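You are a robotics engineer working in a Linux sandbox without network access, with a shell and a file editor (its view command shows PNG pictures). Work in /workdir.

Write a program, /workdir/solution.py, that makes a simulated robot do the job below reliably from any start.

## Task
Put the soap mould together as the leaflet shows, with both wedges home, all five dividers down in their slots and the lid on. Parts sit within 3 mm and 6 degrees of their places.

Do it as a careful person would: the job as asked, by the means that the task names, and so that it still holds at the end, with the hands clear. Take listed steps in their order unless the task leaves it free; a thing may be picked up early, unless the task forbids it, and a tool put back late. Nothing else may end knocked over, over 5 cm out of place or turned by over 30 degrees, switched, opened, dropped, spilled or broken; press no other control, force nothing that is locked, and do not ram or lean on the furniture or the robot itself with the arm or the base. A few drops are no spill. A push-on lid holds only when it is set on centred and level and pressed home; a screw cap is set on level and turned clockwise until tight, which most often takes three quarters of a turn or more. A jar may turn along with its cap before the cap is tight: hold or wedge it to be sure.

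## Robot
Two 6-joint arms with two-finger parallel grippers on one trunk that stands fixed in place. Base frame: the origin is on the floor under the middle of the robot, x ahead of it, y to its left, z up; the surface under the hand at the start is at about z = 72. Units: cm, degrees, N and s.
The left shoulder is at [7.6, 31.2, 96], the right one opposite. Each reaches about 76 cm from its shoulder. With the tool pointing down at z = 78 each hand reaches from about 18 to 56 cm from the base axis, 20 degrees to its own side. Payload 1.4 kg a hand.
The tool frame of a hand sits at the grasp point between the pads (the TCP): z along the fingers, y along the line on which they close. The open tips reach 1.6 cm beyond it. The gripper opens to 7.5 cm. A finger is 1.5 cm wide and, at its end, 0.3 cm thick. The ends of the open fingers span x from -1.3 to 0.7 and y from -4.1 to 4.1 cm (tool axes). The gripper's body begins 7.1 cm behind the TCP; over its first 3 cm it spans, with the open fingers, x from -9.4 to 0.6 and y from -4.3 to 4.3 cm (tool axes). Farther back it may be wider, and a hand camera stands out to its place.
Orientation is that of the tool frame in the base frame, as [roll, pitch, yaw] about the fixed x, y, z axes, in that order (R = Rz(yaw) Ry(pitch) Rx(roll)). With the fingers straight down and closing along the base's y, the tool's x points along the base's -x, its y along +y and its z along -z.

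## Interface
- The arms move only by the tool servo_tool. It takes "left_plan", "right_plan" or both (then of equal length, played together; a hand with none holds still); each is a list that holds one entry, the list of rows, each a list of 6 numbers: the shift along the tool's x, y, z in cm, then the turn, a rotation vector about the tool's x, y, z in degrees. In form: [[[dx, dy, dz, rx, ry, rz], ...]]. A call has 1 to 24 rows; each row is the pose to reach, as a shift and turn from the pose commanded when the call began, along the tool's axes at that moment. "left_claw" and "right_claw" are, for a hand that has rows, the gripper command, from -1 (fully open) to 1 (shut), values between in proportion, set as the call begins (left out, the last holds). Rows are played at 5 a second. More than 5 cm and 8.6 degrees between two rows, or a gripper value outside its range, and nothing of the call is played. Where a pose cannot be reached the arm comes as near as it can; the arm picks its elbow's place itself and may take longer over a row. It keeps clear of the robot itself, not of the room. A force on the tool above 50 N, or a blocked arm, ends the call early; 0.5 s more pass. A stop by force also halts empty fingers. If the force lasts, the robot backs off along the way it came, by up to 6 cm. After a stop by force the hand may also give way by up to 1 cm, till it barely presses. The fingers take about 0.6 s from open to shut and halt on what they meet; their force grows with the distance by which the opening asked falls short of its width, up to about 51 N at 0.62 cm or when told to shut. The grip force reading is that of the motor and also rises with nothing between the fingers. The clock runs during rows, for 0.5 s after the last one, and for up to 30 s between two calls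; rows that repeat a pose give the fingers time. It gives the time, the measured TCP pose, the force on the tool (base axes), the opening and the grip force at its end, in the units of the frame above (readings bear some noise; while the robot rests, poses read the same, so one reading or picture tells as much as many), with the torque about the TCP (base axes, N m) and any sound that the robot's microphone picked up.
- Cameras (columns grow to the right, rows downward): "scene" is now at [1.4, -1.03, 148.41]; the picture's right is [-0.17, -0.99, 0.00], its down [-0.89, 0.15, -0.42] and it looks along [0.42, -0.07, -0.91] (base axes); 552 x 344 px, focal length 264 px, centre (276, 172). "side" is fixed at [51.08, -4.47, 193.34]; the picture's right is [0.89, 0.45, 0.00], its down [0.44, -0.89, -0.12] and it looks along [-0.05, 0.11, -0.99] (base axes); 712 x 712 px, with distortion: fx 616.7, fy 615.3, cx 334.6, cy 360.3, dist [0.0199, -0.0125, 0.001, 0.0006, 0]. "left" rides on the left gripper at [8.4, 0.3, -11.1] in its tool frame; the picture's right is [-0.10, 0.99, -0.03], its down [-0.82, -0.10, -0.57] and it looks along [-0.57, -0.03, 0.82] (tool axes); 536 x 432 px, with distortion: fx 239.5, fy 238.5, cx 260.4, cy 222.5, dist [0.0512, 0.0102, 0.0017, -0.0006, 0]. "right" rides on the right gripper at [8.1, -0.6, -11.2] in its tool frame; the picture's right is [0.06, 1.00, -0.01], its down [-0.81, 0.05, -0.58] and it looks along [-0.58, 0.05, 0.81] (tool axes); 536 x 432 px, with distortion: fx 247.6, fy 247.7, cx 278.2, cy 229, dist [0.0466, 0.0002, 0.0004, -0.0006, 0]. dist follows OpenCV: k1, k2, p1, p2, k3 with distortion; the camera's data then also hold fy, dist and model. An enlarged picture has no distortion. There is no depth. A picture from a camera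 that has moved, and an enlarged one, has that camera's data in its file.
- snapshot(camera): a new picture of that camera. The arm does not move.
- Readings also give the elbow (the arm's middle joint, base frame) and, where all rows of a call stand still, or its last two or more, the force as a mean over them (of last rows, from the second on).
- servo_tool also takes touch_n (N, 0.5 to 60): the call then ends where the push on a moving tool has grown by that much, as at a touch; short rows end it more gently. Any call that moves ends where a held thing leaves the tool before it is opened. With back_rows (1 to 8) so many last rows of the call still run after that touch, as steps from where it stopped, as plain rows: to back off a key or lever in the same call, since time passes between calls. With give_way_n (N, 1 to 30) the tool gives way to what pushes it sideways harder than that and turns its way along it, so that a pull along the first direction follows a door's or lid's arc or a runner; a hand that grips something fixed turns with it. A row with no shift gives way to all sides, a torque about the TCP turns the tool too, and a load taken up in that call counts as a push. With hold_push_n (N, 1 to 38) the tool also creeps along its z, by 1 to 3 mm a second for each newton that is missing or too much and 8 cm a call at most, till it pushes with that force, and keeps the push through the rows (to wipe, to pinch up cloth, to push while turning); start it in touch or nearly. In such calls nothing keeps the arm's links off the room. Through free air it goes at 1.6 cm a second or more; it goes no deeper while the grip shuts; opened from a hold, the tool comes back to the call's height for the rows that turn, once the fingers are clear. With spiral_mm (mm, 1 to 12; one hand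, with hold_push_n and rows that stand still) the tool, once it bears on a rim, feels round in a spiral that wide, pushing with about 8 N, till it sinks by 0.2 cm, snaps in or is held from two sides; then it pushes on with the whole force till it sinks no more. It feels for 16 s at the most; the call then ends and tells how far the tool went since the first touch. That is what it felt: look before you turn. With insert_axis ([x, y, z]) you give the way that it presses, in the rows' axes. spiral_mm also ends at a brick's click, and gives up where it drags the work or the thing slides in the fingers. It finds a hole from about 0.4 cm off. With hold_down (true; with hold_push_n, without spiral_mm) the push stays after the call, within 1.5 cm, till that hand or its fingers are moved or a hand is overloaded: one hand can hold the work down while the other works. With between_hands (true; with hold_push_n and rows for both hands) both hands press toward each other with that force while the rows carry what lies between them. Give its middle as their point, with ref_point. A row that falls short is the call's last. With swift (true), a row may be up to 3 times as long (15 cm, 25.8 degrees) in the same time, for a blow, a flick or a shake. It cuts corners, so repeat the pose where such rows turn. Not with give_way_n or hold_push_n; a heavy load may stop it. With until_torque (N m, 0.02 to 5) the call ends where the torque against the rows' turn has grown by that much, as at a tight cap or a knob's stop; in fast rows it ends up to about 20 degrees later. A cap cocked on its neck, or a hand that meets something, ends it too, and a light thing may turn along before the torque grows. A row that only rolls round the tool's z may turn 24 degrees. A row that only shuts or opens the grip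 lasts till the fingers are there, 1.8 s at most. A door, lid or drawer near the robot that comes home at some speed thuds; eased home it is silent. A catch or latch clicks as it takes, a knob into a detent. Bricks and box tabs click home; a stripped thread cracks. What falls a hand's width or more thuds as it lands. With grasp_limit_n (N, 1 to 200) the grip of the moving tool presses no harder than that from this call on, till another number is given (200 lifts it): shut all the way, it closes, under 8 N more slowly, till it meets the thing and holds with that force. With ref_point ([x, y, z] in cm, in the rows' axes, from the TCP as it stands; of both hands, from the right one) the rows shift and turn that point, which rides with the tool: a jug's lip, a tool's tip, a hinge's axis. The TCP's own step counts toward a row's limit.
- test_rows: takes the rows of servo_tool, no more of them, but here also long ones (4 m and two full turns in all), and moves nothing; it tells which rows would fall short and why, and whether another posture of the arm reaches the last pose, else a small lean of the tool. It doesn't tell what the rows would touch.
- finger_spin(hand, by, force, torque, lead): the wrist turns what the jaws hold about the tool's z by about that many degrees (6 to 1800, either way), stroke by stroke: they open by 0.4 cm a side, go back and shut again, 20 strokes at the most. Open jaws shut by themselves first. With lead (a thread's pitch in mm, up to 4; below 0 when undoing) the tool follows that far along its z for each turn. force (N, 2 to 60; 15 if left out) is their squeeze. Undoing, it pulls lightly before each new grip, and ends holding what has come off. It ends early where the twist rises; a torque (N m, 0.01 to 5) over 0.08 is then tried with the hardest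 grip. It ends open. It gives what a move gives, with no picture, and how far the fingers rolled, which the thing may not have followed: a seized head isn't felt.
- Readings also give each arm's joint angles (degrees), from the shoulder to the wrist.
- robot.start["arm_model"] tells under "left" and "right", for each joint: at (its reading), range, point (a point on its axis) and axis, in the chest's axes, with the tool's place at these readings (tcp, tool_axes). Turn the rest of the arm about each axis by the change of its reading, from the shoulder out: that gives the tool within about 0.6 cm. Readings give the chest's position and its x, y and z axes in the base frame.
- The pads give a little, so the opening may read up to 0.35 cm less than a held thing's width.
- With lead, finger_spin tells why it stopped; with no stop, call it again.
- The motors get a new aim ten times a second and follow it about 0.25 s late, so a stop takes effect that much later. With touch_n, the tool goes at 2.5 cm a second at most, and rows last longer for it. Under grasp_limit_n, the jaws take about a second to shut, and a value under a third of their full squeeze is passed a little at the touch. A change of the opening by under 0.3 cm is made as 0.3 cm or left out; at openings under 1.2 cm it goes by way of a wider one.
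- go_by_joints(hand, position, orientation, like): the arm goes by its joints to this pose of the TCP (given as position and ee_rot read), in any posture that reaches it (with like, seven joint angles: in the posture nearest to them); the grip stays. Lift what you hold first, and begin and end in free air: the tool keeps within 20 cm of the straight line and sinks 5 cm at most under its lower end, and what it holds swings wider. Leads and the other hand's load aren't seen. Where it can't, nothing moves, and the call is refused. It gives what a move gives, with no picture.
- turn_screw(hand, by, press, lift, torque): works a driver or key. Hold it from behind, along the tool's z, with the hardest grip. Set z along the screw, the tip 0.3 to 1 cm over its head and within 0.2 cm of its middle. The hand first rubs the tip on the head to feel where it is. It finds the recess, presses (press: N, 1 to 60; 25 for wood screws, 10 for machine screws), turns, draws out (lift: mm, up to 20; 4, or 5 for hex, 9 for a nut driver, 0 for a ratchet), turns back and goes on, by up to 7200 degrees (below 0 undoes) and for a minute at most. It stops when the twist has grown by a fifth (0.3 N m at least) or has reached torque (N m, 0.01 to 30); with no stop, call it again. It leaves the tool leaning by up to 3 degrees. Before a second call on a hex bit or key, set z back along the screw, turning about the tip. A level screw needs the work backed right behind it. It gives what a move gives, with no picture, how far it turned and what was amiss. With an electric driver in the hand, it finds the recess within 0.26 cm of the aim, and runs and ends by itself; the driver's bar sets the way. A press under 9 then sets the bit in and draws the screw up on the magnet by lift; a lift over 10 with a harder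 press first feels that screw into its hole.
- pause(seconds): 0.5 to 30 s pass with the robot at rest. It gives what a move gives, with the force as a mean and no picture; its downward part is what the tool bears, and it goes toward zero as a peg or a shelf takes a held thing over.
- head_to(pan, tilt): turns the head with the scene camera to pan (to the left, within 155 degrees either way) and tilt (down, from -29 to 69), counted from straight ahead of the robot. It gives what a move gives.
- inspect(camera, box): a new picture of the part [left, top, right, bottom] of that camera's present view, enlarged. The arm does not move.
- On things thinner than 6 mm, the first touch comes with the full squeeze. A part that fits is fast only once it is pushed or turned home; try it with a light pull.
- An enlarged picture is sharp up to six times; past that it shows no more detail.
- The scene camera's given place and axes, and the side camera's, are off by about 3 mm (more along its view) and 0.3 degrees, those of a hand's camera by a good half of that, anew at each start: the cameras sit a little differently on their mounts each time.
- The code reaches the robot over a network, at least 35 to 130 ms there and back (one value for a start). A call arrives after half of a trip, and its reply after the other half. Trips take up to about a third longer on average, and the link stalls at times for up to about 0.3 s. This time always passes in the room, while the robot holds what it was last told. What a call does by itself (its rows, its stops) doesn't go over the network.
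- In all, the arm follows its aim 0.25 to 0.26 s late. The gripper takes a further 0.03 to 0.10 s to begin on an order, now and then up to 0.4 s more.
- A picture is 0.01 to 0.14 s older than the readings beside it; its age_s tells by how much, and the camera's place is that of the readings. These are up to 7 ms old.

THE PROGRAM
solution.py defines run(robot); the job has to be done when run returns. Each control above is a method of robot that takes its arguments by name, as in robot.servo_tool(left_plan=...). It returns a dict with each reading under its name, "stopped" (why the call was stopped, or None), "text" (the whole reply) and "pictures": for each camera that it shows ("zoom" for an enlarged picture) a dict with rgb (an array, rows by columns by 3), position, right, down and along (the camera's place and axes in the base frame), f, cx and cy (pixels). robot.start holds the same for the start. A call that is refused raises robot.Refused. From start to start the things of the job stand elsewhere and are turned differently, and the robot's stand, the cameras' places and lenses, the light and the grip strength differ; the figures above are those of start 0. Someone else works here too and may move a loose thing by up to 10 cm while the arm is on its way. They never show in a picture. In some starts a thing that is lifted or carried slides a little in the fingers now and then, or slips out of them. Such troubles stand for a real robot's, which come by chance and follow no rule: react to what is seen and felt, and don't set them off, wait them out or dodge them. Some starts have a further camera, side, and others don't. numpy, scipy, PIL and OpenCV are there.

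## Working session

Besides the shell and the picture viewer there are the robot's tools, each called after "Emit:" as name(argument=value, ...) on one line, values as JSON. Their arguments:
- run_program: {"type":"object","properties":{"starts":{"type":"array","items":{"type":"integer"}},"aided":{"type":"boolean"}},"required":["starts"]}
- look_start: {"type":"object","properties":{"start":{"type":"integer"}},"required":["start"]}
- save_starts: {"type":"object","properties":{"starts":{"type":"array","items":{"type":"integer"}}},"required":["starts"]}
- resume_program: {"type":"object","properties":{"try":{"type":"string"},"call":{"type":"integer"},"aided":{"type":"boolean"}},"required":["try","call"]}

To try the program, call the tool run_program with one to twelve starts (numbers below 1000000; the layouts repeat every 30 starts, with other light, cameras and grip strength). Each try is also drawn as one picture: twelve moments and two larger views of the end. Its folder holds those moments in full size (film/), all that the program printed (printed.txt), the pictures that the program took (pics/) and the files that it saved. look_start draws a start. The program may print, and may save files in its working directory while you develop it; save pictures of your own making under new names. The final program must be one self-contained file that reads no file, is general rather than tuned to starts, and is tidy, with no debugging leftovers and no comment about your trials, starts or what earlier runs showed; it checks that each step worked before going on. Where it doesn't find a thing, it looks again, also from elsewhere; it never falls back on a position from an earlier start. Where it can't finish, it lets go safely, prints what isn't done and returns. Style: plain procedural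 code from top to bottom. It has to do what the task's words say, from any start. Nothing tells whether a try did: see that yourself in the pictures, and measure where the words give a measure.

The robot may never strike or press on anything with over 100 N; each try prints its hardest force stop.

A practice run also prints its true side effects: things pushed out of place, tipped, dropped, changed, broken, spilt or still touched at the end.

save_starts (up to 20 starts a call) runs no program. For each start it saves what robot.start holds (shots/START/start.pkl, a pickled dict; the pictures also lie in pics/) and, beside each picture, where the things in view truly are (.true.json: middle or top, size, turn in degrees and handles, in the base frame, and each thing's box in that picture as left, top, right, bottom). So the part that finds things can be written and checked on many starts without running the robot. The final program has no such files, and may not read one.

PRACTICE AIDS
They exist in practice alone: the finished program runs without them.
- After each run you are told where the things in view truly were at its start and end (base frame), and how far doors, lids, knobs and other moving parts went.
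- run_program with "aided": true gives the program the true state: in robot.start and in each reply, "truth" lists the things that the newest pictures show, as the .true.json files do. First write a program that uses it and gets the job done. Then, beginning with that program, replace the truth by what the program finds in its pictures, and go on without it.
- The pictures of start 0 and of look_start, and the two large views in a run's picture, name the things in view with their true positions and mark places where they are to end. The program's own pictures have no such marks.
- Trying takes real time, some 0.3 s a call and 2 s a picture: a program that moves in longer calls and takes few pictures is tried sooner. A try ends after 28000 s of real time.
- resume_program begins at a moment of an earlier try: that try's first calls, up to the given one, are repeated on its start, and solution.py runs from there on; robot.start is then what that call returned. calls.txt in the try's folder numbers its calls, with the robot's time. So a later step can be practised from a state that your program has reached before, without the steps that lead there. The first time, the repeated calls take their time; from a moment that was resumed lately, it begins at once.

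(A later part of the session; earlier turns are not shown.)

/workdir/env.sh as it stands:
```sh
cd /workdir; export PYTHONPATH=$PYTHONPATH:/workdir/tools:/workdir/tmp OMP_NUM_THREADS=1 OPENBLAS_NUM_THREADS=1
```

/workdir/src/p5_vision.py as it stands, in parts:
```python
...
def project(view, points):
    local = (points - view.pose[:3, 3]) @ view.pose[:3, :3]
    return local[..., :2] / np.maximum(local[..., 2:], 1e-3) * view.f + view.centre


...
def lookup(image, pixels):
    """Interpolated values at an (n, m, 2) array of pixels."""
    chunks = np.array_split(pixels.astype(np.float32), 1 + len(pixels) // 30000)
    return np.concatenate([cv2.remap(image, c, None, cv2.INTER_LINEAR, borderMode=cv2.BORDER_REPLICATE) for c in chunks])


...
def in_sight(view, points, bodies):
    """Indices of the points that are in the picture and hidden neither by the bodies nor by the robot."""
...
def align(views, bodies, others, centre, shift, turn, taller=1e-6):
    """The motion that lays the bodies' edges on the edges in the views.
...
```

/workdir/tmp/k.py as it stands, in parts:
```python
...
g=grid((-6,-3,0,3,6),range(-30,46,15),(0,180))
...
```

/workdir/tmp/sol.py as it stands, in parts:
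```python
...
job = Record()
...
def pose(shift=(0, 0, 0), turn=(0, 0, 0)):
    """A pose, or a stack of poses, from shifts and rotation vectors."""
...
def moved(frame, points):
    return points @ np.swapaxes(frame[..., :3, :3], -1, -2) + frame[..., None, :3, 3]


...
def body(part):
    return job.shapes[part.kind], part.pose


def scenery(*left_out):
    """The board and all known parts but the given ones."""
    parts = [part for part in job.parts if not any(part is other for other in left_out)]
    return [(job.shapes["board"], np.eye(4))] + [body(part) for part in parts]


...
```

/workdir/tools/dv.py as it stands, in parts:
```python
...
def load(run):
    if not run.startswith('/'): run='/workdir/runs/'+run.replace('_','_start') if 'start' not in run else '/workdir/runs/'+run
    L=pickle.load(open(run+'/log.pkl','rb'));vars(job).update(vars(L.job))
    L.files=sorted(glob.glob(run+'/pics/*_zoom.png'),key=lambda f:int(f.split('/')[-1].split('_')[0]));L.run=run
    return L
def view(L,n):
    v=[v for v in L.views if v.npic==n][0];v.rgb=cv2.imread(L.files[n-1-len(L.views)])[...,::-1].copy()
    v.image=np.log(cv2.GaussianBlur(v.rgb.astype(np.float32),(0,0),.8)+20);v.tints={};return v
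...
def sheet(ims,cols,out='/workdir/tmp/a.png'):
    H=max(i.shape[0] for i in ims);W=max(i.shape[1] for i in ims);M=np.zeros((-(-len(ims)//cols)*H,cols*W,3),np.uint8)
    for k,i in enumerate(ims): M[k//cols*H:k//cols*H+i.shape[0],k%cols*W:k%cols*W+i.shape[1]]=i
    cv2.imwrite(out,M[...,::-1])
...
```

Emit:
run_program(starts=[0,1,2,3,5,6,7,11,13,15,17,27], aided=true)

```text
start 0: the program ran to its end; ended at 52 s after 36 calls; force stops 0; side effects: none; picture: runs/009_start0/film.png
truly, at the start (base frame, cm): slotted side middle [60.6, 25.6, 76.2], turned 91.0 degrees; slotted side middle [54.8, 25.5, 76.2], turned 91.0 degrees; end board middle [44.6, 31.7, 75.7], turned 91.0 degrees; end board middle [44.7, 26.4, 75.7], turned 91.0 degrees; divider middle [42.5, -17.3, 75.7], turned 89.0 degrees; divider middle [44.7, -20.8, 75.7], turned 91.0 degrees; divider middle [45.8, -25.5, 75.7], turned 87.0 degrees; divider middle [44.0, -30.6, 75.7], turned 91.0 degrees; divider middle [44.3, -36.9, 75.7], turned 102.0 degrees; wedge middle [45.0, -3.5, 73.8], turned 6.0 degrees; wedge middle [47.0, 22.0, 75.4], turned -111.0 degrees; mould lid middle [64.1, -35.1, 75.1], turned -141.0 degrees; roll-on deodorant middle [35.5, 46.4, 77.4], turned 59.0 degrees; mould board middle [50.9, -1.0, 74.1], turned -89.0 degrees; mould base middle [56.6, -1.0, 75.4], turned -89.0 degrees
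truly, at the end (base frame, cm): slotted side middle [60.6, 25.6, 76.2], turned 91.0 degrees; slotted side middle [54.8, 25.5, 76.2], turned 91.0 degrees; end board middle [44.6, 31.7, 75.7], turned 91.0 degrees; end board middle [44.7, 26.4, 75.7], turned 91.0 degrees; divider middle [42.5, -17.3, 75.7], turned 89.0 degrees; divider middle [44.7, -20.8, 75.7], turned 91.0 degrees; divider middle [45.8, -25.5, 75.7], turned 87.0 degrees; divider middle [44.0, -30.6, 75.7], turned 91.0 degrees; divider middle [44.3, -36.9, 75.7], turned 102.0 degrees; wedge middle [45.0, -3.5, 73.8], turned 6.0 degrees; wedge middle [47.0, 22.0, 75.4], turned -111.0 degrees; mould lid middle [64.1, -35.1, 75.1], turned -141.0 degrees; roll-on deodorant middle [35.5, 46.4, 77.4], turned 59.0 degrees

start 1: the program ran to its end; ended at 57 s after 35 calls; force stops 0; side effects: none; picture: runs/009_start1/film.png
truly, at the start (base frame, cm): slotted side middle [46.5, 26.3, 72.2], turned 103.0 degrees; slotted side middle [40.9, 25.0, 72.2], turned 103.0 degrees; end board middle [29.6, 28.8, 71.6], turned 103.0 degrees; end board middle [30.8, 23.6, 71.6], turned 103.0 degrees; divider middle [39.3, -18.9, 71.6], turned 107.0 degrees; divider middle [40.6, -24.4, 71.6], turned 103.0 degrees; divider middle [41.1, -30.3, 71.6], turned 97.0 degrees; divider middle [42.4, -32.3, 71.6], turned 103.0 degrees; divider middle [43.4, -36.2, 71.6], turned 103.0 degrees; wedge middle [38.6, 16.2, 70.2], turned 168.0 degrees; wedge middle [34.3, 5.5, 70.2], turned 142.0 degrees; mould lid middle [66.8, -20.9, 70.7], turned -95.0 degrees; mould leaflet middle [62.5, 42.3, 81.1], turned -75.0 degrees; mould base middle [48.4, -0.5, 71.3], turned -77.0 degrees; mould board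 middle [42.7, -1.9, 70.0], turned -77.0 degrees
truly, at the end (base frame, cm): slotted side middle [46.5, 26.3, 72.2], turned 103.0 degrees; slotted side middle [40.9, 25.0, 72.2], turned 103.0 degrees; end board middle [29.6, 28.8, 71.6], turned 103.0 degrees; end board middle [30.8, 23.6, 71.6], turned 103.0 degrees; divider middle [39.3, -18.9, 71.6], turned 107.0 degrees; divider middle [40.6, -24.4, 71.6], turned 103.0 degrees; divider middle [41.1, -30.3, 71.6], turned 97.0 degrees; divider middle [42.4, -32.3, 71.6], turned 103.0 degrees; divider middle [43.4, -36.2, 71.6], turned 103.0 degrees; wedge middle [38.6, 16.2, 70.2], turned 168.0 degrees; wedge middle [34.3, 5.5, 70.2], turned 142.0 degrees; mould lid middle [66.8, -20.9, 70.7], turned -95.0 degrees; mould board middle [42.7, -1.9, 70.0], turned -77.0 degrees; mould base middle [48.4, -0.5, 71.3], turned -77.0 degrees

start 2: the program ran to its end; ended at 54 s after 36 calls; force stops 0; side effects: none; picture: runs/009_start2/film.png
truly, at the start (base frame, cm): slotted side middle [55.6, 41.9, 74.6], turned 104.0 degrees; slotted side middle [49.8, 40.5, 74.6], turned 104.0 degrees; end board middle [38.1, 44.4, 74.0], turned 104.0 degrees; end board middle [39.4, 39.1, 74.0], turned 104.0 degrees; divider middle [46.5, -5.5, 74.0], turned 106.0 degrees; divider middle [49.8, -10.2, 74.0], turned 104.0 degrees; divider middle [50.7, -14.3, 74.0], turned 104.0 degrees; divider middle [53.0, -16.7, 74.0], turned 105.0 degrees; divider middle [52.1, -21.0, 74.0], turned 111.0 degrees; wedge middle [40.7, 32.2, 73.7], turned -76.0 degrees; wedge middle [47.6, 16.2, 72.5], turned 156.0 degrees; mould lid middle [67.5, -4.1, 73.4], turned 16.0 degrees; toothpaste tube middle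 [57.0, -40.5, 77.6], turned -116.0 degrees; mould board middle [51.8, 12.9, 72.3], turned -76.0 degrees
truly, at the end (base frame, cm): slotted side middle [55.6, 41.9, 74.6], turned 104.0 degrees; slotted side middle [49.8, 40.5, 74.6], turned 104.0 degrees; end board middle [38.1, 44.4, 74.0], turned 104.0 degrees; end board middle [39.4, 39.1, 74.0], turned 104.0 degrees; divider middle [46.5, -5.5, 74.0], turned 106.0 degrees; divider middle [49.8, -10.2, 74.0], turned 104.0 degrees; divider middle [50.7, -14.3, 74.0], turned 104.0 degrees; divider middle [53.0, -16.7, 74.0], turned 105.0 degrees; divider middle [52.1, -21.0, 74.0], turned 111.0 degrees; wedge middle [40.7, 32.2, 73.7], turned -76.0 degrees; wedge middle [47.6, 16.2, 72.5], turned 156.0 degrees; mould lid middle [67.5, -4.1, 73.4], turned 16.0 degrees; toothpaste tube middle [57.0, -40.5, 77.6], turned -116.0 degrees

start 3: the program ran to its end; ended at 53 s after 36 calls; force stops 0; side effects: none; picture: runs/009_start3/film.png
truly, at the start (base frame, cm): slotted side middle [58.1, 34.5, 74.0], turned 91.0 degrees; slotted side middle [52.2, 34.4, 74.0], turned 91.0 degrees; end board middle [41.8, 40.6, 73.4], turned 91.0 degrees; end board middle [41.9, 35.2, 73.4], turned 91.0 degrees; divider middle [42.3, -8.3, 73.4], turned 100.0 degrees; divider middle [40.7, -13.3, 73.4], turned 91.0 degrees; divider middle [41.2, -18.7, 73.4], turned 91.0 degrees; divider middle [39.4, -21.4, 73.4], turned 96.0 degrees; divider middle [39.9, -25.2, 73.4], turned 92.0 degrees; wedge middle [44.4, 31.0, 73.2], turned -141.0 degrees; wedge middle [41.7, 22.9, 73.2], turned -89.0 degrees; mould lid middle [62.7, -20.0, 72.9], turned -154.0 degrees; cotton bud box middle [46.6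, -46.8, 74.6], turned 37.0 degrees; mould board middle [48.2, 7.3, 71.9], turned -89.0 degrees; mould base middle [54.1, 7.4, 73.2], turned -89.0 degrees
truly, at the end (base frame, cm): slotted side middle [58.1, 34.5, 74.0], turned 91.0 degrees; slotted side middle [52.2, 34.4, 74.0], turned 91.0 degrees; end board middle [41.8, 40.6, 73.4], turned 91.0 degrees; end board middle [41.9, 35.2, 73.4], turned 91.0 degrees; divider middle [42.3, -8.3, 73.4], turned 100.0 degrees; divider middle [40.7, -13.3, 73.4], turned 91.0 degrees; divider middle [41.2, -18.7, 73.4], turned 91.0 degrees; divider middle [39.4, -21.4, 73.4], turned 96.0 degrees; divider middle [39.9, -25.2, 73.4], turned 92.0 degrees; wedge middle [44.4, 31.0, 73.2], turned -141.0 degrees; wedge middle [41.7, 22.9, 73.2], turned -89.0 degrees; mould lid middle [62.7, -20.0, 72.9], turned -154.0 degrees; mould board middle [48.2, 7.3, 71.9], turned -89.0 degrees; mould base middle [54.1, 7.4, 73.2], turned -89.0 degrees; cotton bud box middle [46.6, -46.8, 74.6], turned 37.0 degrees; cotton bud box middle [56.1, 59.2, 74.6], turned -105.0 degrees

start 5: the program ran to its end; ended at 56 s after 37 calls; force stops 0; side effects: none; picture: runs/009_start5/film.png
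truly, at the start (base frame, cm): slotted side middle [55.4, 37.5, 73.2], turned 100.0 degrees; slotted side middle [49.8, 36.5, 73.2], turned 100.0 degrees; end board middle [38.9, 40.8, 72.6], turned 100.0 degrees; end board middle [39.8, 35.6, 72.6], turned 100.0 degrees; divider middle [45.7, -10.0, 72.6], turned 94.0 degrees; divider middle [46.3, -13.4, 72.6], turned 86.0 degrees; divider middle [47.8, -15.7, 72.6], turned 100.0 degrees; divider middle [49.5, -17.6, 72.6], turned 92.0 degrees; divider middle [49.6, -21.6, 72.6], turned 98.0 degrees; wedge middle [40.7, 29.1, 72.3], turned -80.0 degrees; wedge middle [45.8, 27.0, 70.6], turned 104.0 degrees; mould lid middle [65.7, -21.3, 72.0], turned 127.0 degrees; mould board middle [50.3, 10.2, 70.9], turned -80.0 degrees; mould base middle [55.9, 11.2, 72.3], turned -80.0 degrees
truly, at the end (base frame, cm): slotted side middle [55.4, 37.5, 73.2], turned 100.0 degrees; slotted side middle [49.8, 36.5, 73.2], turned 100.0 degrees; end board middle [38.9, 40.8, 72.6], turned 100.0 degrees; end board middle [39.8, 35.6, 72.6], turned 100.0 degrees; divider middle [45.7, -10.0, 72.6], turned 94.0 degrees; divider middle [46.3, -13.4, 72.6], turned 86.0 degrees; divider middle [47.8, -15.7, 72.6], turned 100.0 degrees; divider middle [49.5, -17.6, 72.6], turned 92.0 degrees; divider middle [49.6, -21.6, 72.6], turned 98.0 degrees; wedge middle [40.7, 29.1, 72.3], turned -80.0 degrees; wedge middle [45.8, 27.0, 70.6], turned 104.0 degrees; mould lid middle [65.7, -21.3, 72.0], turned 127.0 degrees

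start 6: the program ran to its end; ended at 58 s after 37 calls; force stops 0; side effects: none; picture: runs/009_start6/film.png
truly, at the start (base frame, cm): slotted side middle [68.4, 6.0, 80.9], turned 76.0 degrees; slotted side middle [62.9, 7.4, 80.9], turned 76.0 degrees; end board middle [54.8, 15.6, 80.3], turned 76.0 degrees; end board middle [52.7, 7.9, 80.3], turned 62.0 degrees; divider middle [41.5, -29.0, 80.3], turned 78.0 degrees; divider middle [41.7, -34.0, 80.3], turned 67.0 degrees; divider middle [42.1, -38.1, 80.3], turned 63.0 degrees; divider middle [38.1, -40.8, 80.3], turned 89.0 degrees; divider middle [36.2, -48.5, 80.3], turned 84.0 degrees; wedge middle [49.2, -5.8, 78.3], turned -108.0 degrees; wedge middle [55.4, -2.5, 78.8], turned -142.0 degrees; mould lid middle [53.6, -49.1, 79.7], turned -139.0 degrees; mould board middle [52.7, -16.7, 78.6], turned -104.0 degrees; mould base middle [58.1, -18.0, 80.0], turned -104.0 degrees
truly, at the end (base frame, cm): slotted side middle [68.4, 6.0, 80.9], turned 76.0 degrees; slotted side middle [62.9, 7.4, 80.9], turned 76.0 degrees; end board middle [54.8, 15.6, 80.3], turned 76.0 degrees; end board middle [52.7, 7.9, 80.3], turned 62.0 degrees; divider middle [41.5, -29.0, 80.3], turned 78.0 degrees; divider middle [41.7, -34.0, 80.3], turned 67.0 degrees; divider middle [42.1, -38.1, 80.3], turned 63.0 degrees; divider middle [38.1, -40.8, 80.3], turned 89.0 degrees; divider middle [36.2, -48.5, 80.3], turned 84.0 degrees; wedge middle [49.2, -5.8, 78.3], turned -108.0 degrees; wedge middle [55.4, -2.5, 78.8], turned -142.0 degrees; mould lid middle [53.6, -49.1, 79.7], turned -139.0 degrees; mould board middle [52.7, -16.7, 78.6], turned -104.0 degrees; mould base middle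 [58.1, -18.0, 80.0], turned -104.0 degrees; toothpaste tube middle [21.9, -63.7, 84.0], turned -156.0 degrees

start 7: the program ran to its end; ended at 51 s after 36 calls; force stops 0; side effects: none; picture: runs/009_start7/film.png
truly, at the start (base frame, cm): slotted side middle [50.0, 38.8, 73.9], turned 104.0 degrees; slotted side middle [44.6, 37.4, 73.9], turned 104.0 degrees; end board middle [33.7, 41.0, 73.3], turned 104.0 degrees; end board middle [34.9, 36.0, 73.3], turned 104.0 degrees; divider middle [43.8, -4.2, 73.3], turned 115.0 degrees; divider middle [45.1, -8.7, 73.3], turned 103.0 degrees; divider middle [44.9, -12.0, 73.3], turned 97.0 degrees; divider middle [45.8, -16.4, 73.3], turned 98.0 degrees; divider middle [47.9, -19.8, 73.3], turned 93.0 degrees; wedge middle [36.2, 29.6, 73.1], turned -76.0 degrees; wedge middle [42.2, 26.7, 71.8], turned -151.0 degrees; mould lid middle [68.1, -16.6, 72.6], turned 134.0 degrees; limescale remover spray bottle middle [33.7, 64.0, 83.8], turned 77.0 degrees; toothpaste tube middle [18.6, 57.5, 77.0], turned 106.0 degrees; mould board middle [46.7, 11.6, 71.7], turned -76.0 degrees; mould base middle [52.1, 13.0, 73.1], turned -76.0 degrees
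truly, at the end (base frame, cm): slotted side middle [50.0, 38.8, 73.9], turned 104.0 degrees; slotted side middle [44.6, 37.4, 73.9], turned 104.0 degrees; end board middle [33.7, 41.0, 73.3], turned 104.0 degrees; end board middle [34.9, 36.0, 73.3], turned 104.0 degrees; divider middle [43.8, -4.2, 73.3], turned 115.0 degrees; divider middle [45.1, -8.7, 73.3], turned 103.0 degrees; divider middle [44.9, -12.0, 73.3], turned 97.0 degrees; divider middle [45.8, -16.4, 73.3], turned 98.0 degrees; divider middle [47.9, -19.8, 73.3], turned 93.0 degrees; wedge middle [36.2, 29.6, 73.1], turned -76.0 degrees; wedge middle [42.2, 26.7, 71.8], turned -151.0 degrees; mould lid middle [68.1, -16.6, 72.6], turned 134.0 degrees; limescale remover spray bottle middle [33.7, 64.0, 83.8], turned 77.0 degrees; toothpaste tube middle [18.6, 57.5, 77.0], turned 106.0 degrees; mould leaflet middle [65.8, 54.4, 82.8], turned -74.0 degrees; mould base middle [52.1, 13.0, 73.1], turned -76.0 degrees

start 11: the program ran to its end; ended at 56 s after 36 calls; force stops 0; side effects: none; picture: runs/009_start11/film.png
truly, at the start (base frame, cm): slotted side middle [65.5, 12.5, 78.9], turned 86.0 degrees; slotted side middle [59.9, 12.9, 78.9], turned 86.0 degrees; end board middle [50.5, 19.7, 78.4], turned 86.0 degrees; end board middle [50.1, 14.5, 78.4], turned 86.0 degrees; divider middle [46.4, -27.2, 78.4], turned 74.0 degrees; divider middle [45.1, -34.3, 78.4], turned 92.0 degrees; divider middle [45.2, -36.6, 78.4], turned 86.0 degrees; divider middle [46.8, -39.4, 78.4], turned 85.0 degrees; divider middle [45.1, -42.7, 78.4], turned 82.0 degrees; wedge middle [55.0, 9.1, 77.0], turned 168.0 degrees; wedge middle [47.7, -10.6, 77.0], turned -24.0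 degrees; mould lid middle [67.0, -46.5, 77.5], turned 81.0 degrees; mould board middle [53.9, -12.5, 76.8], turned -94.0 degrees; conditioner bottle middle [58.2, 38.8, 83.8], turned 10.0 degrees; mould base middle [59.5, -12.8, 78.1], turned -94.0 degrees
truly, at the end (base frame, cm): slotted side middle [65.5, 12.5, 78.9], turned 86.0 degrees; slotted side middle [59.9, 12.9, 78.9], turned 86.0 degrees; end board middle [50.5, 19.7, 78.4], turned 86.0 degrees; end board middle [50.1, 14.5, 78.4], turned 86.0 degrees; divider middle [46.4, -27.2, 78.4], turned 74.0 degrees; divider middle [45.1, -34.3, 78.4], turned 92.0 degrees; divider middle [45.2, -36.6, 78.4], turned 86.0 degrees; divider middle [46.8, -39.4, 78.4], turned 85.0 degrees; divider middle [45.1, -42.7, 78.4], turned 82.0 degrees; wedge middle [55.0, 9.1, 77.0], turned 168.0 degrees; wedge middle [47.7, -10.6, 77.0], turned -24.0 degrees; mould lid middle [67.0, -46.5, 77.5], turned 81.0 degrees; conditioner bottle middle [58.2, 38.8, 83.8], turned 10.0 degrees

start 13: the program ran to its end; ended at 54 s after 36 calls; force stops 0; side effects: none; picture: runs/009_start13/film.png
truly, at the start (base frame, cm): slotted side middle [65.7, 24.5, 79.3], turned 92.0 degrees; slotted side middle [59.8, 24.2, 79.3], turned 92.0 degrees; end board middle [49.2, 30.2, 78.7], turned 92.0 degrees; end board middle [49.4, 24.8, 78.7], turned 92.0 degrees; divider middle [49.2, -19.1, 78.7], turned 92.0 degrees; divider middle [48.2, -26.5, 78.7], turned 93.0 degrees; divider middle [50.5, -31.0, 78.7], turned 84.0 degrees; divider middle [50.4, -33.4, 78.7], turned 92.0 degrees; divider middle [50.2, -36.2, 78.7], turned 88.0 degrees; wedge middle [49.4, 17.9, 78.4], turned -88.0 degrees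; wedge middle [53.7, 19.9, 77.2], turned 24.0 degrees; mould lid middle [73.2, -28.4, 78.1], turned -32.0 degrees; mould board middle [56.5, -3.0, 77.0], turned -88.0 degrees; mould base middle [62.4, -2.7, 78.4], turned -88.0 degrees
truly, at the end (base frame, cm): slotted side middle [65.7, 24.5, 79.3], turned 92.0 degrees; slotted side middle [59.8, 24.2, 79.3], turned 92.0 degrees; end board middle [49.2, 30.2, 78.7], turned 92.0 degrees; end board middle [49.4, 24.8, 78.7], turned 92.0 degrees; divider middle [49.2, -19.1, 78.7], turned 92.0 degrees; divider middle [48.2, -26.5, 78.7], turned 93.0 degrees; divider middle [50.5, -31.0, 78.7], turned 84.0 degrees; divider middle [50.4, -33.4, 78.7], turned 92.0 degrees; divider middle [50.2, -36.2, 78.7], turned 88.0 degrees; wedge middle [49.4, 17.9, 78.4], turned -88.0 degrees; wedge middle [53.7, 19.9, 77.2], turned 24.0 degrees; mould lid middle [73.2, -28.4, 78.1], turned -32.0 degrees

start 15: the program ran to its end; ended at 58 s after 37 calls; force stops 0; side effects: none; picture: runs/009_start15/film.png
truly, at the start (base frame, cm): slotted side middle [66.2, 8.2, 73.0], turned 85.0 degrees; slotted side middle [60.5, 8.7, 73.0], turned 85.0 degrees; end board middle [51.2, 15.8, 72.4], turned 85.0 degrees; end board middle [50.7, 10.6, 72.4], turned 85.0 degrees; divider middle [47.3, -31.8, 72.4], turned 92.0 degrees; divider middle [42.3, -38.1, 72.4], turned 75.0 degrees; divider middle [44.4, -41.3, 72.4], turned 85.0 degrees; divider middle [44.7, -46.6, 72.4], turned 87.0 degrees; divider middle [43.6, -49.2, 72.4], turned 85.0 degrees; wedge middle [49.6, -11.3, 70.8], turned 124.0 degrees; wedge middle [49.2, -1.2, 72.1], turned -95.0 degrees; mould lid middle [64.4, -52.6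, 71.5], turned -7.0 degrees; mould board middle [53.8, -16.9, 70.7], turned -95.0 degrees; mould base middle [59.5, -17.5, 72.1], turned -95.0 degrees; roll-on deodorant middle [63.1, 30.9, 73.9], turned -171.0 degrees
truly, at the end (base frame, cm): slotted side middle [66.2, 8.2, 73.0], turned 85.0 degrees; slotted side middle [60.5, 8.7, 73.0], turned 85.0 degrees; end board middle [51.2, 15.8, 72.4], turned 85.0 degrees; end board middle [50.7, 10.6, 72.4], turned 85.0 degrees; divider middle [47.3, -31.8, 72.4], turned 92.0 degrees; divider middle [42.3, -38.1, 72.4], turned 75.0 degrees; divider middle [44.4, -41.3, 72.4], turned 85.0 degrees; divider middle [44.7, -46.6, 72.4], turned 87.0 degrees; divider middle [43.6, -49.2, 72.4], turned 85.0 degrees; wedge middle [49.6, -11.3, 70.8], turned 124.0 degrees; wedge middle [49.2, -1.2, 72.1], turned -95.0 degrees; mould lid middle [64.4, -52.6, 71.5], turned -7.0 degrees; roll-on deodorant middle [63.1, 30.9, 73.9], turned -171.0 degrees

start 17: the program ran to its end; ended at 49 s after 36 calls; force stops 0; side effects: none; picture: runs/009_start17/film.png
truly, at the start (base frame, cm): slotted side middle [64.8, 35.7, 75.3], turned 96.0 degrees; slotted side middle [59.1, 35.1, 75.3], turned 96.0 degrees; end board middle [48.5, 40.3, 74.7], turned 96.0 degrees; end board middle [49.0, 35.0, 74.7], turned 96.0 degrees; divider middle [52.3, -9.2, 74.7], turned 96.0 degrees; divider middle [52.7, -13.1, 74.7], turned 96.0 degrees; divider middle [53.1, -17.1, 74.7], turned 96.0 degrees; divider middle [53.6, -19.1, 74.7], turned 94.0 degrees; divider middle [52.5, -23.8, 74.7], turned 110.0 degrees; wedge middle [52.5, 23.7, 74.4], turned -83.0 degrees; wedge middle [55.2, 31.1, 73.2],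 turned 96.0 degrees; mould lid middle [77.8, -16.4, 73.9], turned 25.0 degrees; cotton bud box middle [47.7, -43.5, 75.7], turned -42.0 degrees; roll-on deodorant middle [38.2, 63.6, 76.2], turned -75.0 degrees
truly, at the end (base frame, cm): slotted side middle [64.8, 35.7, 75.3], turned 96.0 degrees; slotted side middle [59.1, 35.1, 75.3], turned 96.0 degrees; end board middle [48.5, 40.3, 74.7], turned 96.0 degrees; end board middle [49.0, 35.0, 74.7], turned 96.0 degrees; divider middle [52.3, -9.2, 74.7], turned 96.0 degrees; divider middle [52.7, -13.1, 74.7], turned 96.0 degrees; divider middle [53.1, -17.1, 74.7], turned 96.0 degrees; divider middle [53.6, -19.1, 74.7], turned 94.0 degrees; divider middle [52.5, -23.8, 74.7], turned 110.0 degrees; wedge middle [52.5, 23.7, 74.4], turned -83.0 degrees; wedge middle [55.2, 31.1, 73.2], turned 96.0 degrees; mould lid middle [77.8, -16.4, 73.9], turned 25.0 degrees; cotton bud box middle [47.7, -43.5, 75.7], turned -42.0 degrees

start 27: the program ran to its end; ended at 53 s after 36 calls; force stops 0; side effects: none; picture: runs/009_start27/film.png
truly, at the start (base frame, cm): slotted side middle [67.8, 23.7, 79.2], turned 90.0 degrees; slotted side middle [62.2, 23.7, 79.2], turned 90.0 degrees; end board middle [52.5, 29.8, 78.6], turned 90.0 degrees; end board middle [52.4, 24.7, 78.6], turned 90.0 degrees; divider middle [49.5, -16.1, 78.6], turned 76.0 degrees; divider middle [51.6, -21.3, 78.6], turned 89.0 degrees; divider middle [51.2, -25.1, 78.6], turned 89.0 degrees; divider middle [51.9, -28.1, 78.6], turned 88.0 degrees; divider middle [50.7, -34.3, 78.6], turned 90.0 degrees; wedge middle [56.5, 19.3, 77.2], turned 136.0 degrees; wedge middle [51.8, 1.3, 77.2], turned -84.0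 degrees; mould lid middle [69.3, -31.4, 78.1], turned 167.0 degrees; toothpaste tube middle [50.2, -55.4, 82.4], turned -72.0 degrees; mould board middle [57.9, -1.9, 77.0], turned -90.0 degrees; shampoo flask middle [63.7, -56.0, 80.6], turned -116.0 degrees; mould base middle [63.5, -1.9, 78.3], turned -90.0 degrees
truly, at the end (base frame, cm): slotted side middle [67.8, 23.7, 79.2], turned 90.0 degrees; slotted side middle [62.2, 23.7, 79.2], turned 90.0 degrees; end board middle [52.5, 29.8, 78.6], turned 90.0 degrees; end board middle [52.4, 24.7, 78.6], turned 90.0 degrees; divider middle [49.5, -16.1, 78.6], turned 76.0 degrees; divider middle [51.6, -21.3, 78.6], turned 89.0 degrees; divider middle [51.2, -25.1, 78.6], turned 89.0 degrees; divider middle [51.9, -28.1, 78.6], turned 88.0 degrees; divider middle [50.7, -34.3, 78.6], turned 90.0 degrees; wedge middle [56.5, 19.3, 77.2], turned 136.0 degrees; wedge middle [51.8, 1.3, 77.2], turned -84.0 degrees; mould lid middle [69.3, -31.4, 78.1], turned 167.0 degrees; toothpaste tube middle [50.2, -55.4, 82.4], turned -72.0 degrees
```

```bash
. /workdir/env.sh; python - <<'E'
from dv import *
LY=pickle.load(open('tmp/layouts.pkl','rb'))
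for s in[0, 1, 2, 3, 5, 6, 7, 11, 13, 15, 17, 27]:
    L=load(f'009_{s}');l=LY.get(s,LY[0]);print(s,job.model[:4]-np.r_[l['p'],l['yaw']],(job.scale[1:]/[l['k'],l['kz']]-1)*100,[int(100*getattr(v,'share',0)) for v in L.views[1:]])
E
```

```text
0 [-0.06  0.83  0.27  0.63] [-0.53 -0.2 ] [75, 80, 75, 77, 60, 58, 68, 81, 80, 62, 62, 72, 84, 78, 69, 76, 65, 77]
1 [ 0.07  1.2  -0.47  1.71] [1.13 0.21] [69, 70, 55, 79, 78, 78, 79, 85, 79, 76, 77, 78, 75, 73, 51, 87]
2 [ 1.16 -0.15 -0.09 -0.7 ] [-0.01 -0.14] [69, 77, 63, 76, 61, 67, 64, 82, 78, 73, 58, 66, 80, 73, 65, 74, 69, 68]
3 [-0.09  1.16  0.21  1.64] [-0.1   0.32] [76, 75, 69, 74, 63, 60, 69, 74, 72, 69, 57, 71, 78, 81, 71, 80, 66, 67]
5 [-0.08 -0.99  0.33 -0.74] [-0.06 -0.39] [72, 76, 65, 68, 68, 69, 66, 83, 79, 80, 56, 79, 76, 82, 67, 81, 64, 69]
6 [-0.03  0.41  0.24  0.43] [-0.05 -0.73] [70, 72, 56, 80, 68, 71, 75, 79, 75, 83, 61, 77, 71, 79, 70, 74, 64, 79]
7 [ 0.5  -0.53  0.1  -0.5 ] [ 0.18 -0.52] [69, 79, 60, 77, 62, 55, 66, 79, 80, 73, 56, 65, 80, 76, 69, 75, 67, 74]
11 [ 0.86 -0.03  0.17  0.17] [-0.04 -1.18] [72, 75, 78, 70, 57, 65, 65, 86, 80, 75, 71, 83, 79, 79, 72, 73, 63, 74]
13 [-0.07  0.28  0.25  0.46] [-0.45 -1.14] [71, 76, 73, 77, 58, 48, 63, 77, 79, 83, 59, 79, 64, 78, 71, 74, 57, 72]
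15 [-0.3   0.12  0.21 -0.06] [-0.66 -1.8 ] [70, 75, 74, 76, 58, 45, 64, 75, 74, 77, 69, 78, 74, 74, 67, 74, 61, 68]
17 [ 6.74 10.07 -0.83  4.88] [-1.7   5.78] [68, 79, 76, 77, 64, 41, 67, 75, 84, 80, 61, 78, 74, 76, 71, 73, 77, 69]
27 [ 0.92 -1.14  0.02 -1.13] [0.38 0.26] [69, 73, 77, 72, 64, 59, 63, 79, 79, 65, 50, 81, 79, 75, 65, 78, 69, 75]
```

```bash
. /workdir/env.sh; cat >> tools/dv.py <<'E'
KN={'slotted side':'side','end board':'end board','divider':'divider','wedge':'wedge','mould lid':'lid'}
def truth(L,tr=None):
    """true parts as (kind, centre in mould frame, yaw, tilt)"""
    al=[t for _,_,r in L.log for t in r.get('truth') or []];b=[t for t in al if t['name']=='mould base'][0]
    yaw=b['yaw'];k=b['size'][0]/23.2;c=np.r_[b['centre'][:2],b['foot_top_z'][0]]
    d=np.mean([t['centre'] for t in L.log[0][2]['truth'] if t['name']=='slotted side'],0)-c;y2=np.degrees(np.arctan2(d[1],d[0])-np.arctan2(1.45,-26.6))
    if abs(y2-yaw)<.7: yaw=y2
    I=inv(pose(c,yaw*Z))
    return [(KN[t['name']],moved(I,np.array([t['centre']]))[0],(t['yaw']-yaw+180)%360-180,t.get('tilt',0)) for t in(tr or L.log[0][2]['truth']) if t['name'] in KN]
E
python - <<'E'
from dv import *
im=np.full((700,1400,3),255,np.uint8);col={'side':(255,140,0),'end board':(255,140,0),'lid':(0,180,0),'divider':(0,0,255),'wedge':(255,0,0),'board':(160,160,160),'base':(120,0,160)}
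F={k:[] for k in col}
for s in[0, 1, 2, 3, 5, 6, 7, 11, 13, 15, 17, 27]:
    L=load(f'009_{s}');V=[view(L,n) for n in job.sv];T=truth(L)
    job.parts=[Record(kind=k,pose=pose(c-(1.96*Z if k=='lid' else 0),(y+{'side':180,'lid':0,'wedge':0}.get(k,90))*Z)) for k,c,y,t in T if t<3]
    o=[]
    for p in job.parts:
        f=align(V,[body(p)],scenery(p),p.pose[:3,3],.2,1);p.pose=f.motion@p.pose;o.append('%s%.2f'%(p.kind[0],f.share))
    print(s,*o)
    for v in V:
        b=job.shapes['board'];P=b.skin[in_sight(v,b.skin,scenery())];c=lookup(v.image,project(v,P)[:,None])[:,0];base=(abs(P[:,0])<11.7)&(abs(P[:,1])<8.3);ref=np.median(c[(abs(P[:,2])<.01)&~base],0)
        F['board'].append(c[~base][:150]-ref);F['base'].append(c[base][:50]-ref)
        for p in job.parts:
            P=moved(p.pose,job.shapes[p.kind].skin);P=P[in_sight(v,P,scenery())][:20]
            if len(P): F[p.kind].append(lookup(v.image,project(v,P)[:,None])[:,0]-ref)
A=np.array([[1,-1,0],[0,1,-1],[0,1,0]]).T;pts=[]
for k in F:
    f=np.vstack(F[k])@A;print(k,np.percentile(f,[10,25,50,75,90],axis=0).T.round(2).tolist());pts+=[(x,col[k]) for x in f]
for i in np.random.permutation(len(pts)):
    x,c=pts[i];cv2.circle(im,(int(150+x[0]*450),int(350-x[1]*550)),1,c,-1);cv2.circle(im,(int(850+x[0]*450),int(150-x[2]*220)),1,c,-1)
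cv2.imwrite('tmp/a.png',im[...,::-1])
E
```

```text
0 s0.74 s0.74 e0.91 e0.94 d0.78 d0.74 d0.75 d0.81 d0.63 w0.89 l0.63
1 s0.78 s0.83 e0.72 e0.91 d0.69 d0.72 d0.76 d0.70 d0.71
2 s0.73 s0.78 e0.92 e0.90 d0.86 d0.74 d0.76 d0.78 d0.69 w0.88 l0.70
3 s0.74 s0.76 e0.94 e0.92 d0.77 d0.81 d0.73 d0.81 d0.78 w0.91 w0.84 l0.63
5 s0.74 s0.80 e0.96 e0.93 d0.80 d0.74 d0.79 d0.75 d0.76 w0.86 l0.52
6 s0.66 s0.82 e0.97 e0.92 d0.79 d0.72 d0.65 d0.75 d0.61 l0.56
7 s0.77 s0.83 e0.94 e0.95 d0.87 d0.84 d0.88 d0.69 d0.84 w0.91
11 s0.72 s0.76 e0.88 e0.87 d0.73 d0.77 d0.75 d0.80 d0.75
13 s0.55 s0.62 e0.96 e0.83 d0.81 d0.72 d0.70 d0.71 d0.63 w0.81 l0.64
15 s0.67 s0.69 e0.90 e0.83 d0.71 d0.72 d0.72 d0.75 d0.82 w0.87
17 s0.67 s0.77 e0.96 e0.91 d0.80 d0.75 d0.54 d0.74 d0.66 w0.86
27 s0.67 s0.70 e0.97 e0.92 d0.74 d0.65 d0.55 d0.63 d0.58 l0.65
side [[0.14, 0.2, 0.26, 0.3, 0.33], [0.04, 0.09, 0.16, 0.22, 0.29], [-1.25, -0.99, -0.73, -0.46, -0.18]]
end board [[0.1, 0.15, 0.23, 0.29, 0.34], [0.02, 0.07, 0.13, 0.21, 0.28], [-1.34, -1.1, -0.81, -0.47, -0.06]]
lid [[0.06, 0.09, 0.12, 0.16, 0.24], [-0.04, -0.0, 0.03, 0.07, 0.14], [-0.88, -0.38, -0.18, -0.09, -0.03]]
divider [[-0.12, -0.1, -0.07, -0.04, -0.02], [-0.24, -0.19, -0.14, -0.1, -0.07], [-0.35, -0.1, 0.09, 0.2, 0.28]]
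wedge [[0.36, 0.48, 0.59, 0.74, 0.86], [-0.26, -0.19, -0.09, 0.02, 0.11], [-1.56, -1.32, -0.83, -0.49, -0.37]]
board [[-0.05, -0.03, -0.0, 0.03, 0.08], [-0.07, -0.04, -0.01, 0.02, 0.06], [-0.72, -0.3, -0.02, 0.1, 0.18]]
base [[-0.03, 0.02, 0.07, 0.13, 0.2], [-0.22, -0.17, -0.12, -0.06, 0.01], [-2.0, -1.6, -0.81, -0.49, -0.35]]
```

View /workdir/tmp/a.png

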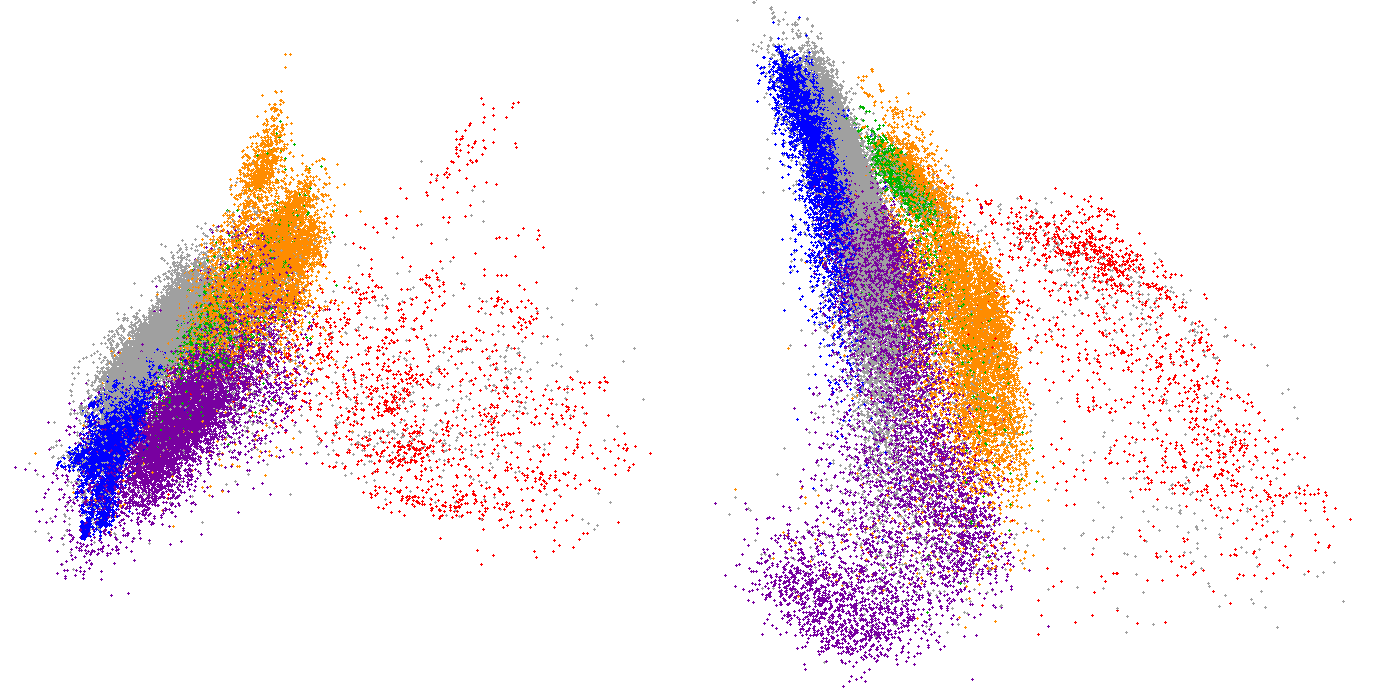

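```bash
. /workdir/env.sh; cat > tools/colfit.py <<'E'
from dv import *
from scipy.optimize import minimize
cl={'board':0,'base':1,'side':2,'end board':2,'lid':2,'divider':3,'wedge':4};F=[];Y_=[];VV=[];GT={}
for s in[0, 1, 2, 3, 5, 6, 7, 11, 13, 15, 17, 27]:
    L=load(f'009_{s}');V=[view(L,n) for n in job.sv];T=truth(L)
    job.parts=[Record(kind=k,pose=pose(c-(1.96*Z if k=='lid' else 0),(y+{'side':180,'lid':0,'wedge':0}.get(k,90))*Z)) for k,c,y,t in T if t<3]
    for p in job.parts:
        f=align(V,[body(p)],scenery(p),p.pose[:3,3],.2,1);p.pose=f.motion@p.pose
    for v in V:
        b=job.shapes['board'];P=b.skin[in_sight(v,b.skin,scenery())];c=lookup(v.image,project(v,P)[:,None])[:,0];base=(abs(P[:,0])<11.7*job.scale[0])&(abs(P[:,1])<8.3*job.scale[0]);ref=np.median(c[(abs(P[:,2])<.01)&~base],0)
        def add(k,c): F.append(c-ref);Y_.extend([cl[k]]*len(c))
        add('board',c[~base&((P[:,0]<12)|(P[:,1]<-8))&(P[:,1]>-18)][:250]);add('base',c[base][:80])
        for p in job.parts:
            P=moved(p.pose,job.shapes[p.kind].skin);P=P[in_sight(v,P,scenery())][:40 if p.kind in('lid','wedge') else 15]
            if len(P): add(p.kind,lookup(v.image,project(v,P)[:,None])[:,0])
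        if s in(0,2,5,6) and v.npic in(8,14,15,17): VV.append(v.image-ref)
A=np.array([[1,-1,0],[0,1,-1],[0,1,0]]).T;f=np.c_[np.vstack(F)@A,np.ones(len(Y_))];y=np.array(Y_);r=np.arange(len(y))
def loss(w):
    W=np.c_[np.zeros(4),w.reshape(4,4)];z=f@W;p=np.exp(z-z.max(1,keepdims=True));p/=p.sum(1,keepdims=True);q=p[r,y];g=p.copy();g[r,y]-=1;g*=(q/(q+.03))[:,None]
    return -np.log(q+.03).sum()+.05*w@w,(f.T@g)[:,1:].ravel()+.1*w
w=minimize(loss,np.zeros(16),jac=True).x;W=np.c_[np.zeros(4),w.reshape(4,4)];print(W.T.round(1).tolist());pr=(f@W).argmax(1)
print(np.array([[np.mean(pr[y==i]==j) for j in range(5)] for i in range(5)]))
C=np.array([[120,120,120],[0,0,0],[255,160,0],[255,255,255],[255,0,0]]);ims=[]
for im in VV:
    z=im@A@W[:3]+W[3];p=np.exp(z-z.max(2,keepdims=True));p/=p.sum(2,keepdims=True);ims.append(cv2.resize((p@C).astype(np.uint8),None,fx=.65,fy=.65,interpolation=cv2.INTER_AREA))
sheet(ims,4)
E
python tools/colfit.py
```

```text
[[0.0, 0.0, 0.0, 0.0], [50.5, -68.3, -3.1, -7.5], [82.9, -3.9, 9.3, -5.1], [-0.4, -49.0, 0.5, -4.9], [115.1, -34.9, 10.1, -13.3]]
[[0.94 0.02 0.01 0.01 0.02]
 [0.06 0.92 0.01 0.01 0.  ]
 [0.06 0.06 0.88 0.   0.  ]
 [0.25 0.02 0.   0.74 0.  ]
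 [0.01 0.04 0.04 0.   0.91]]
```

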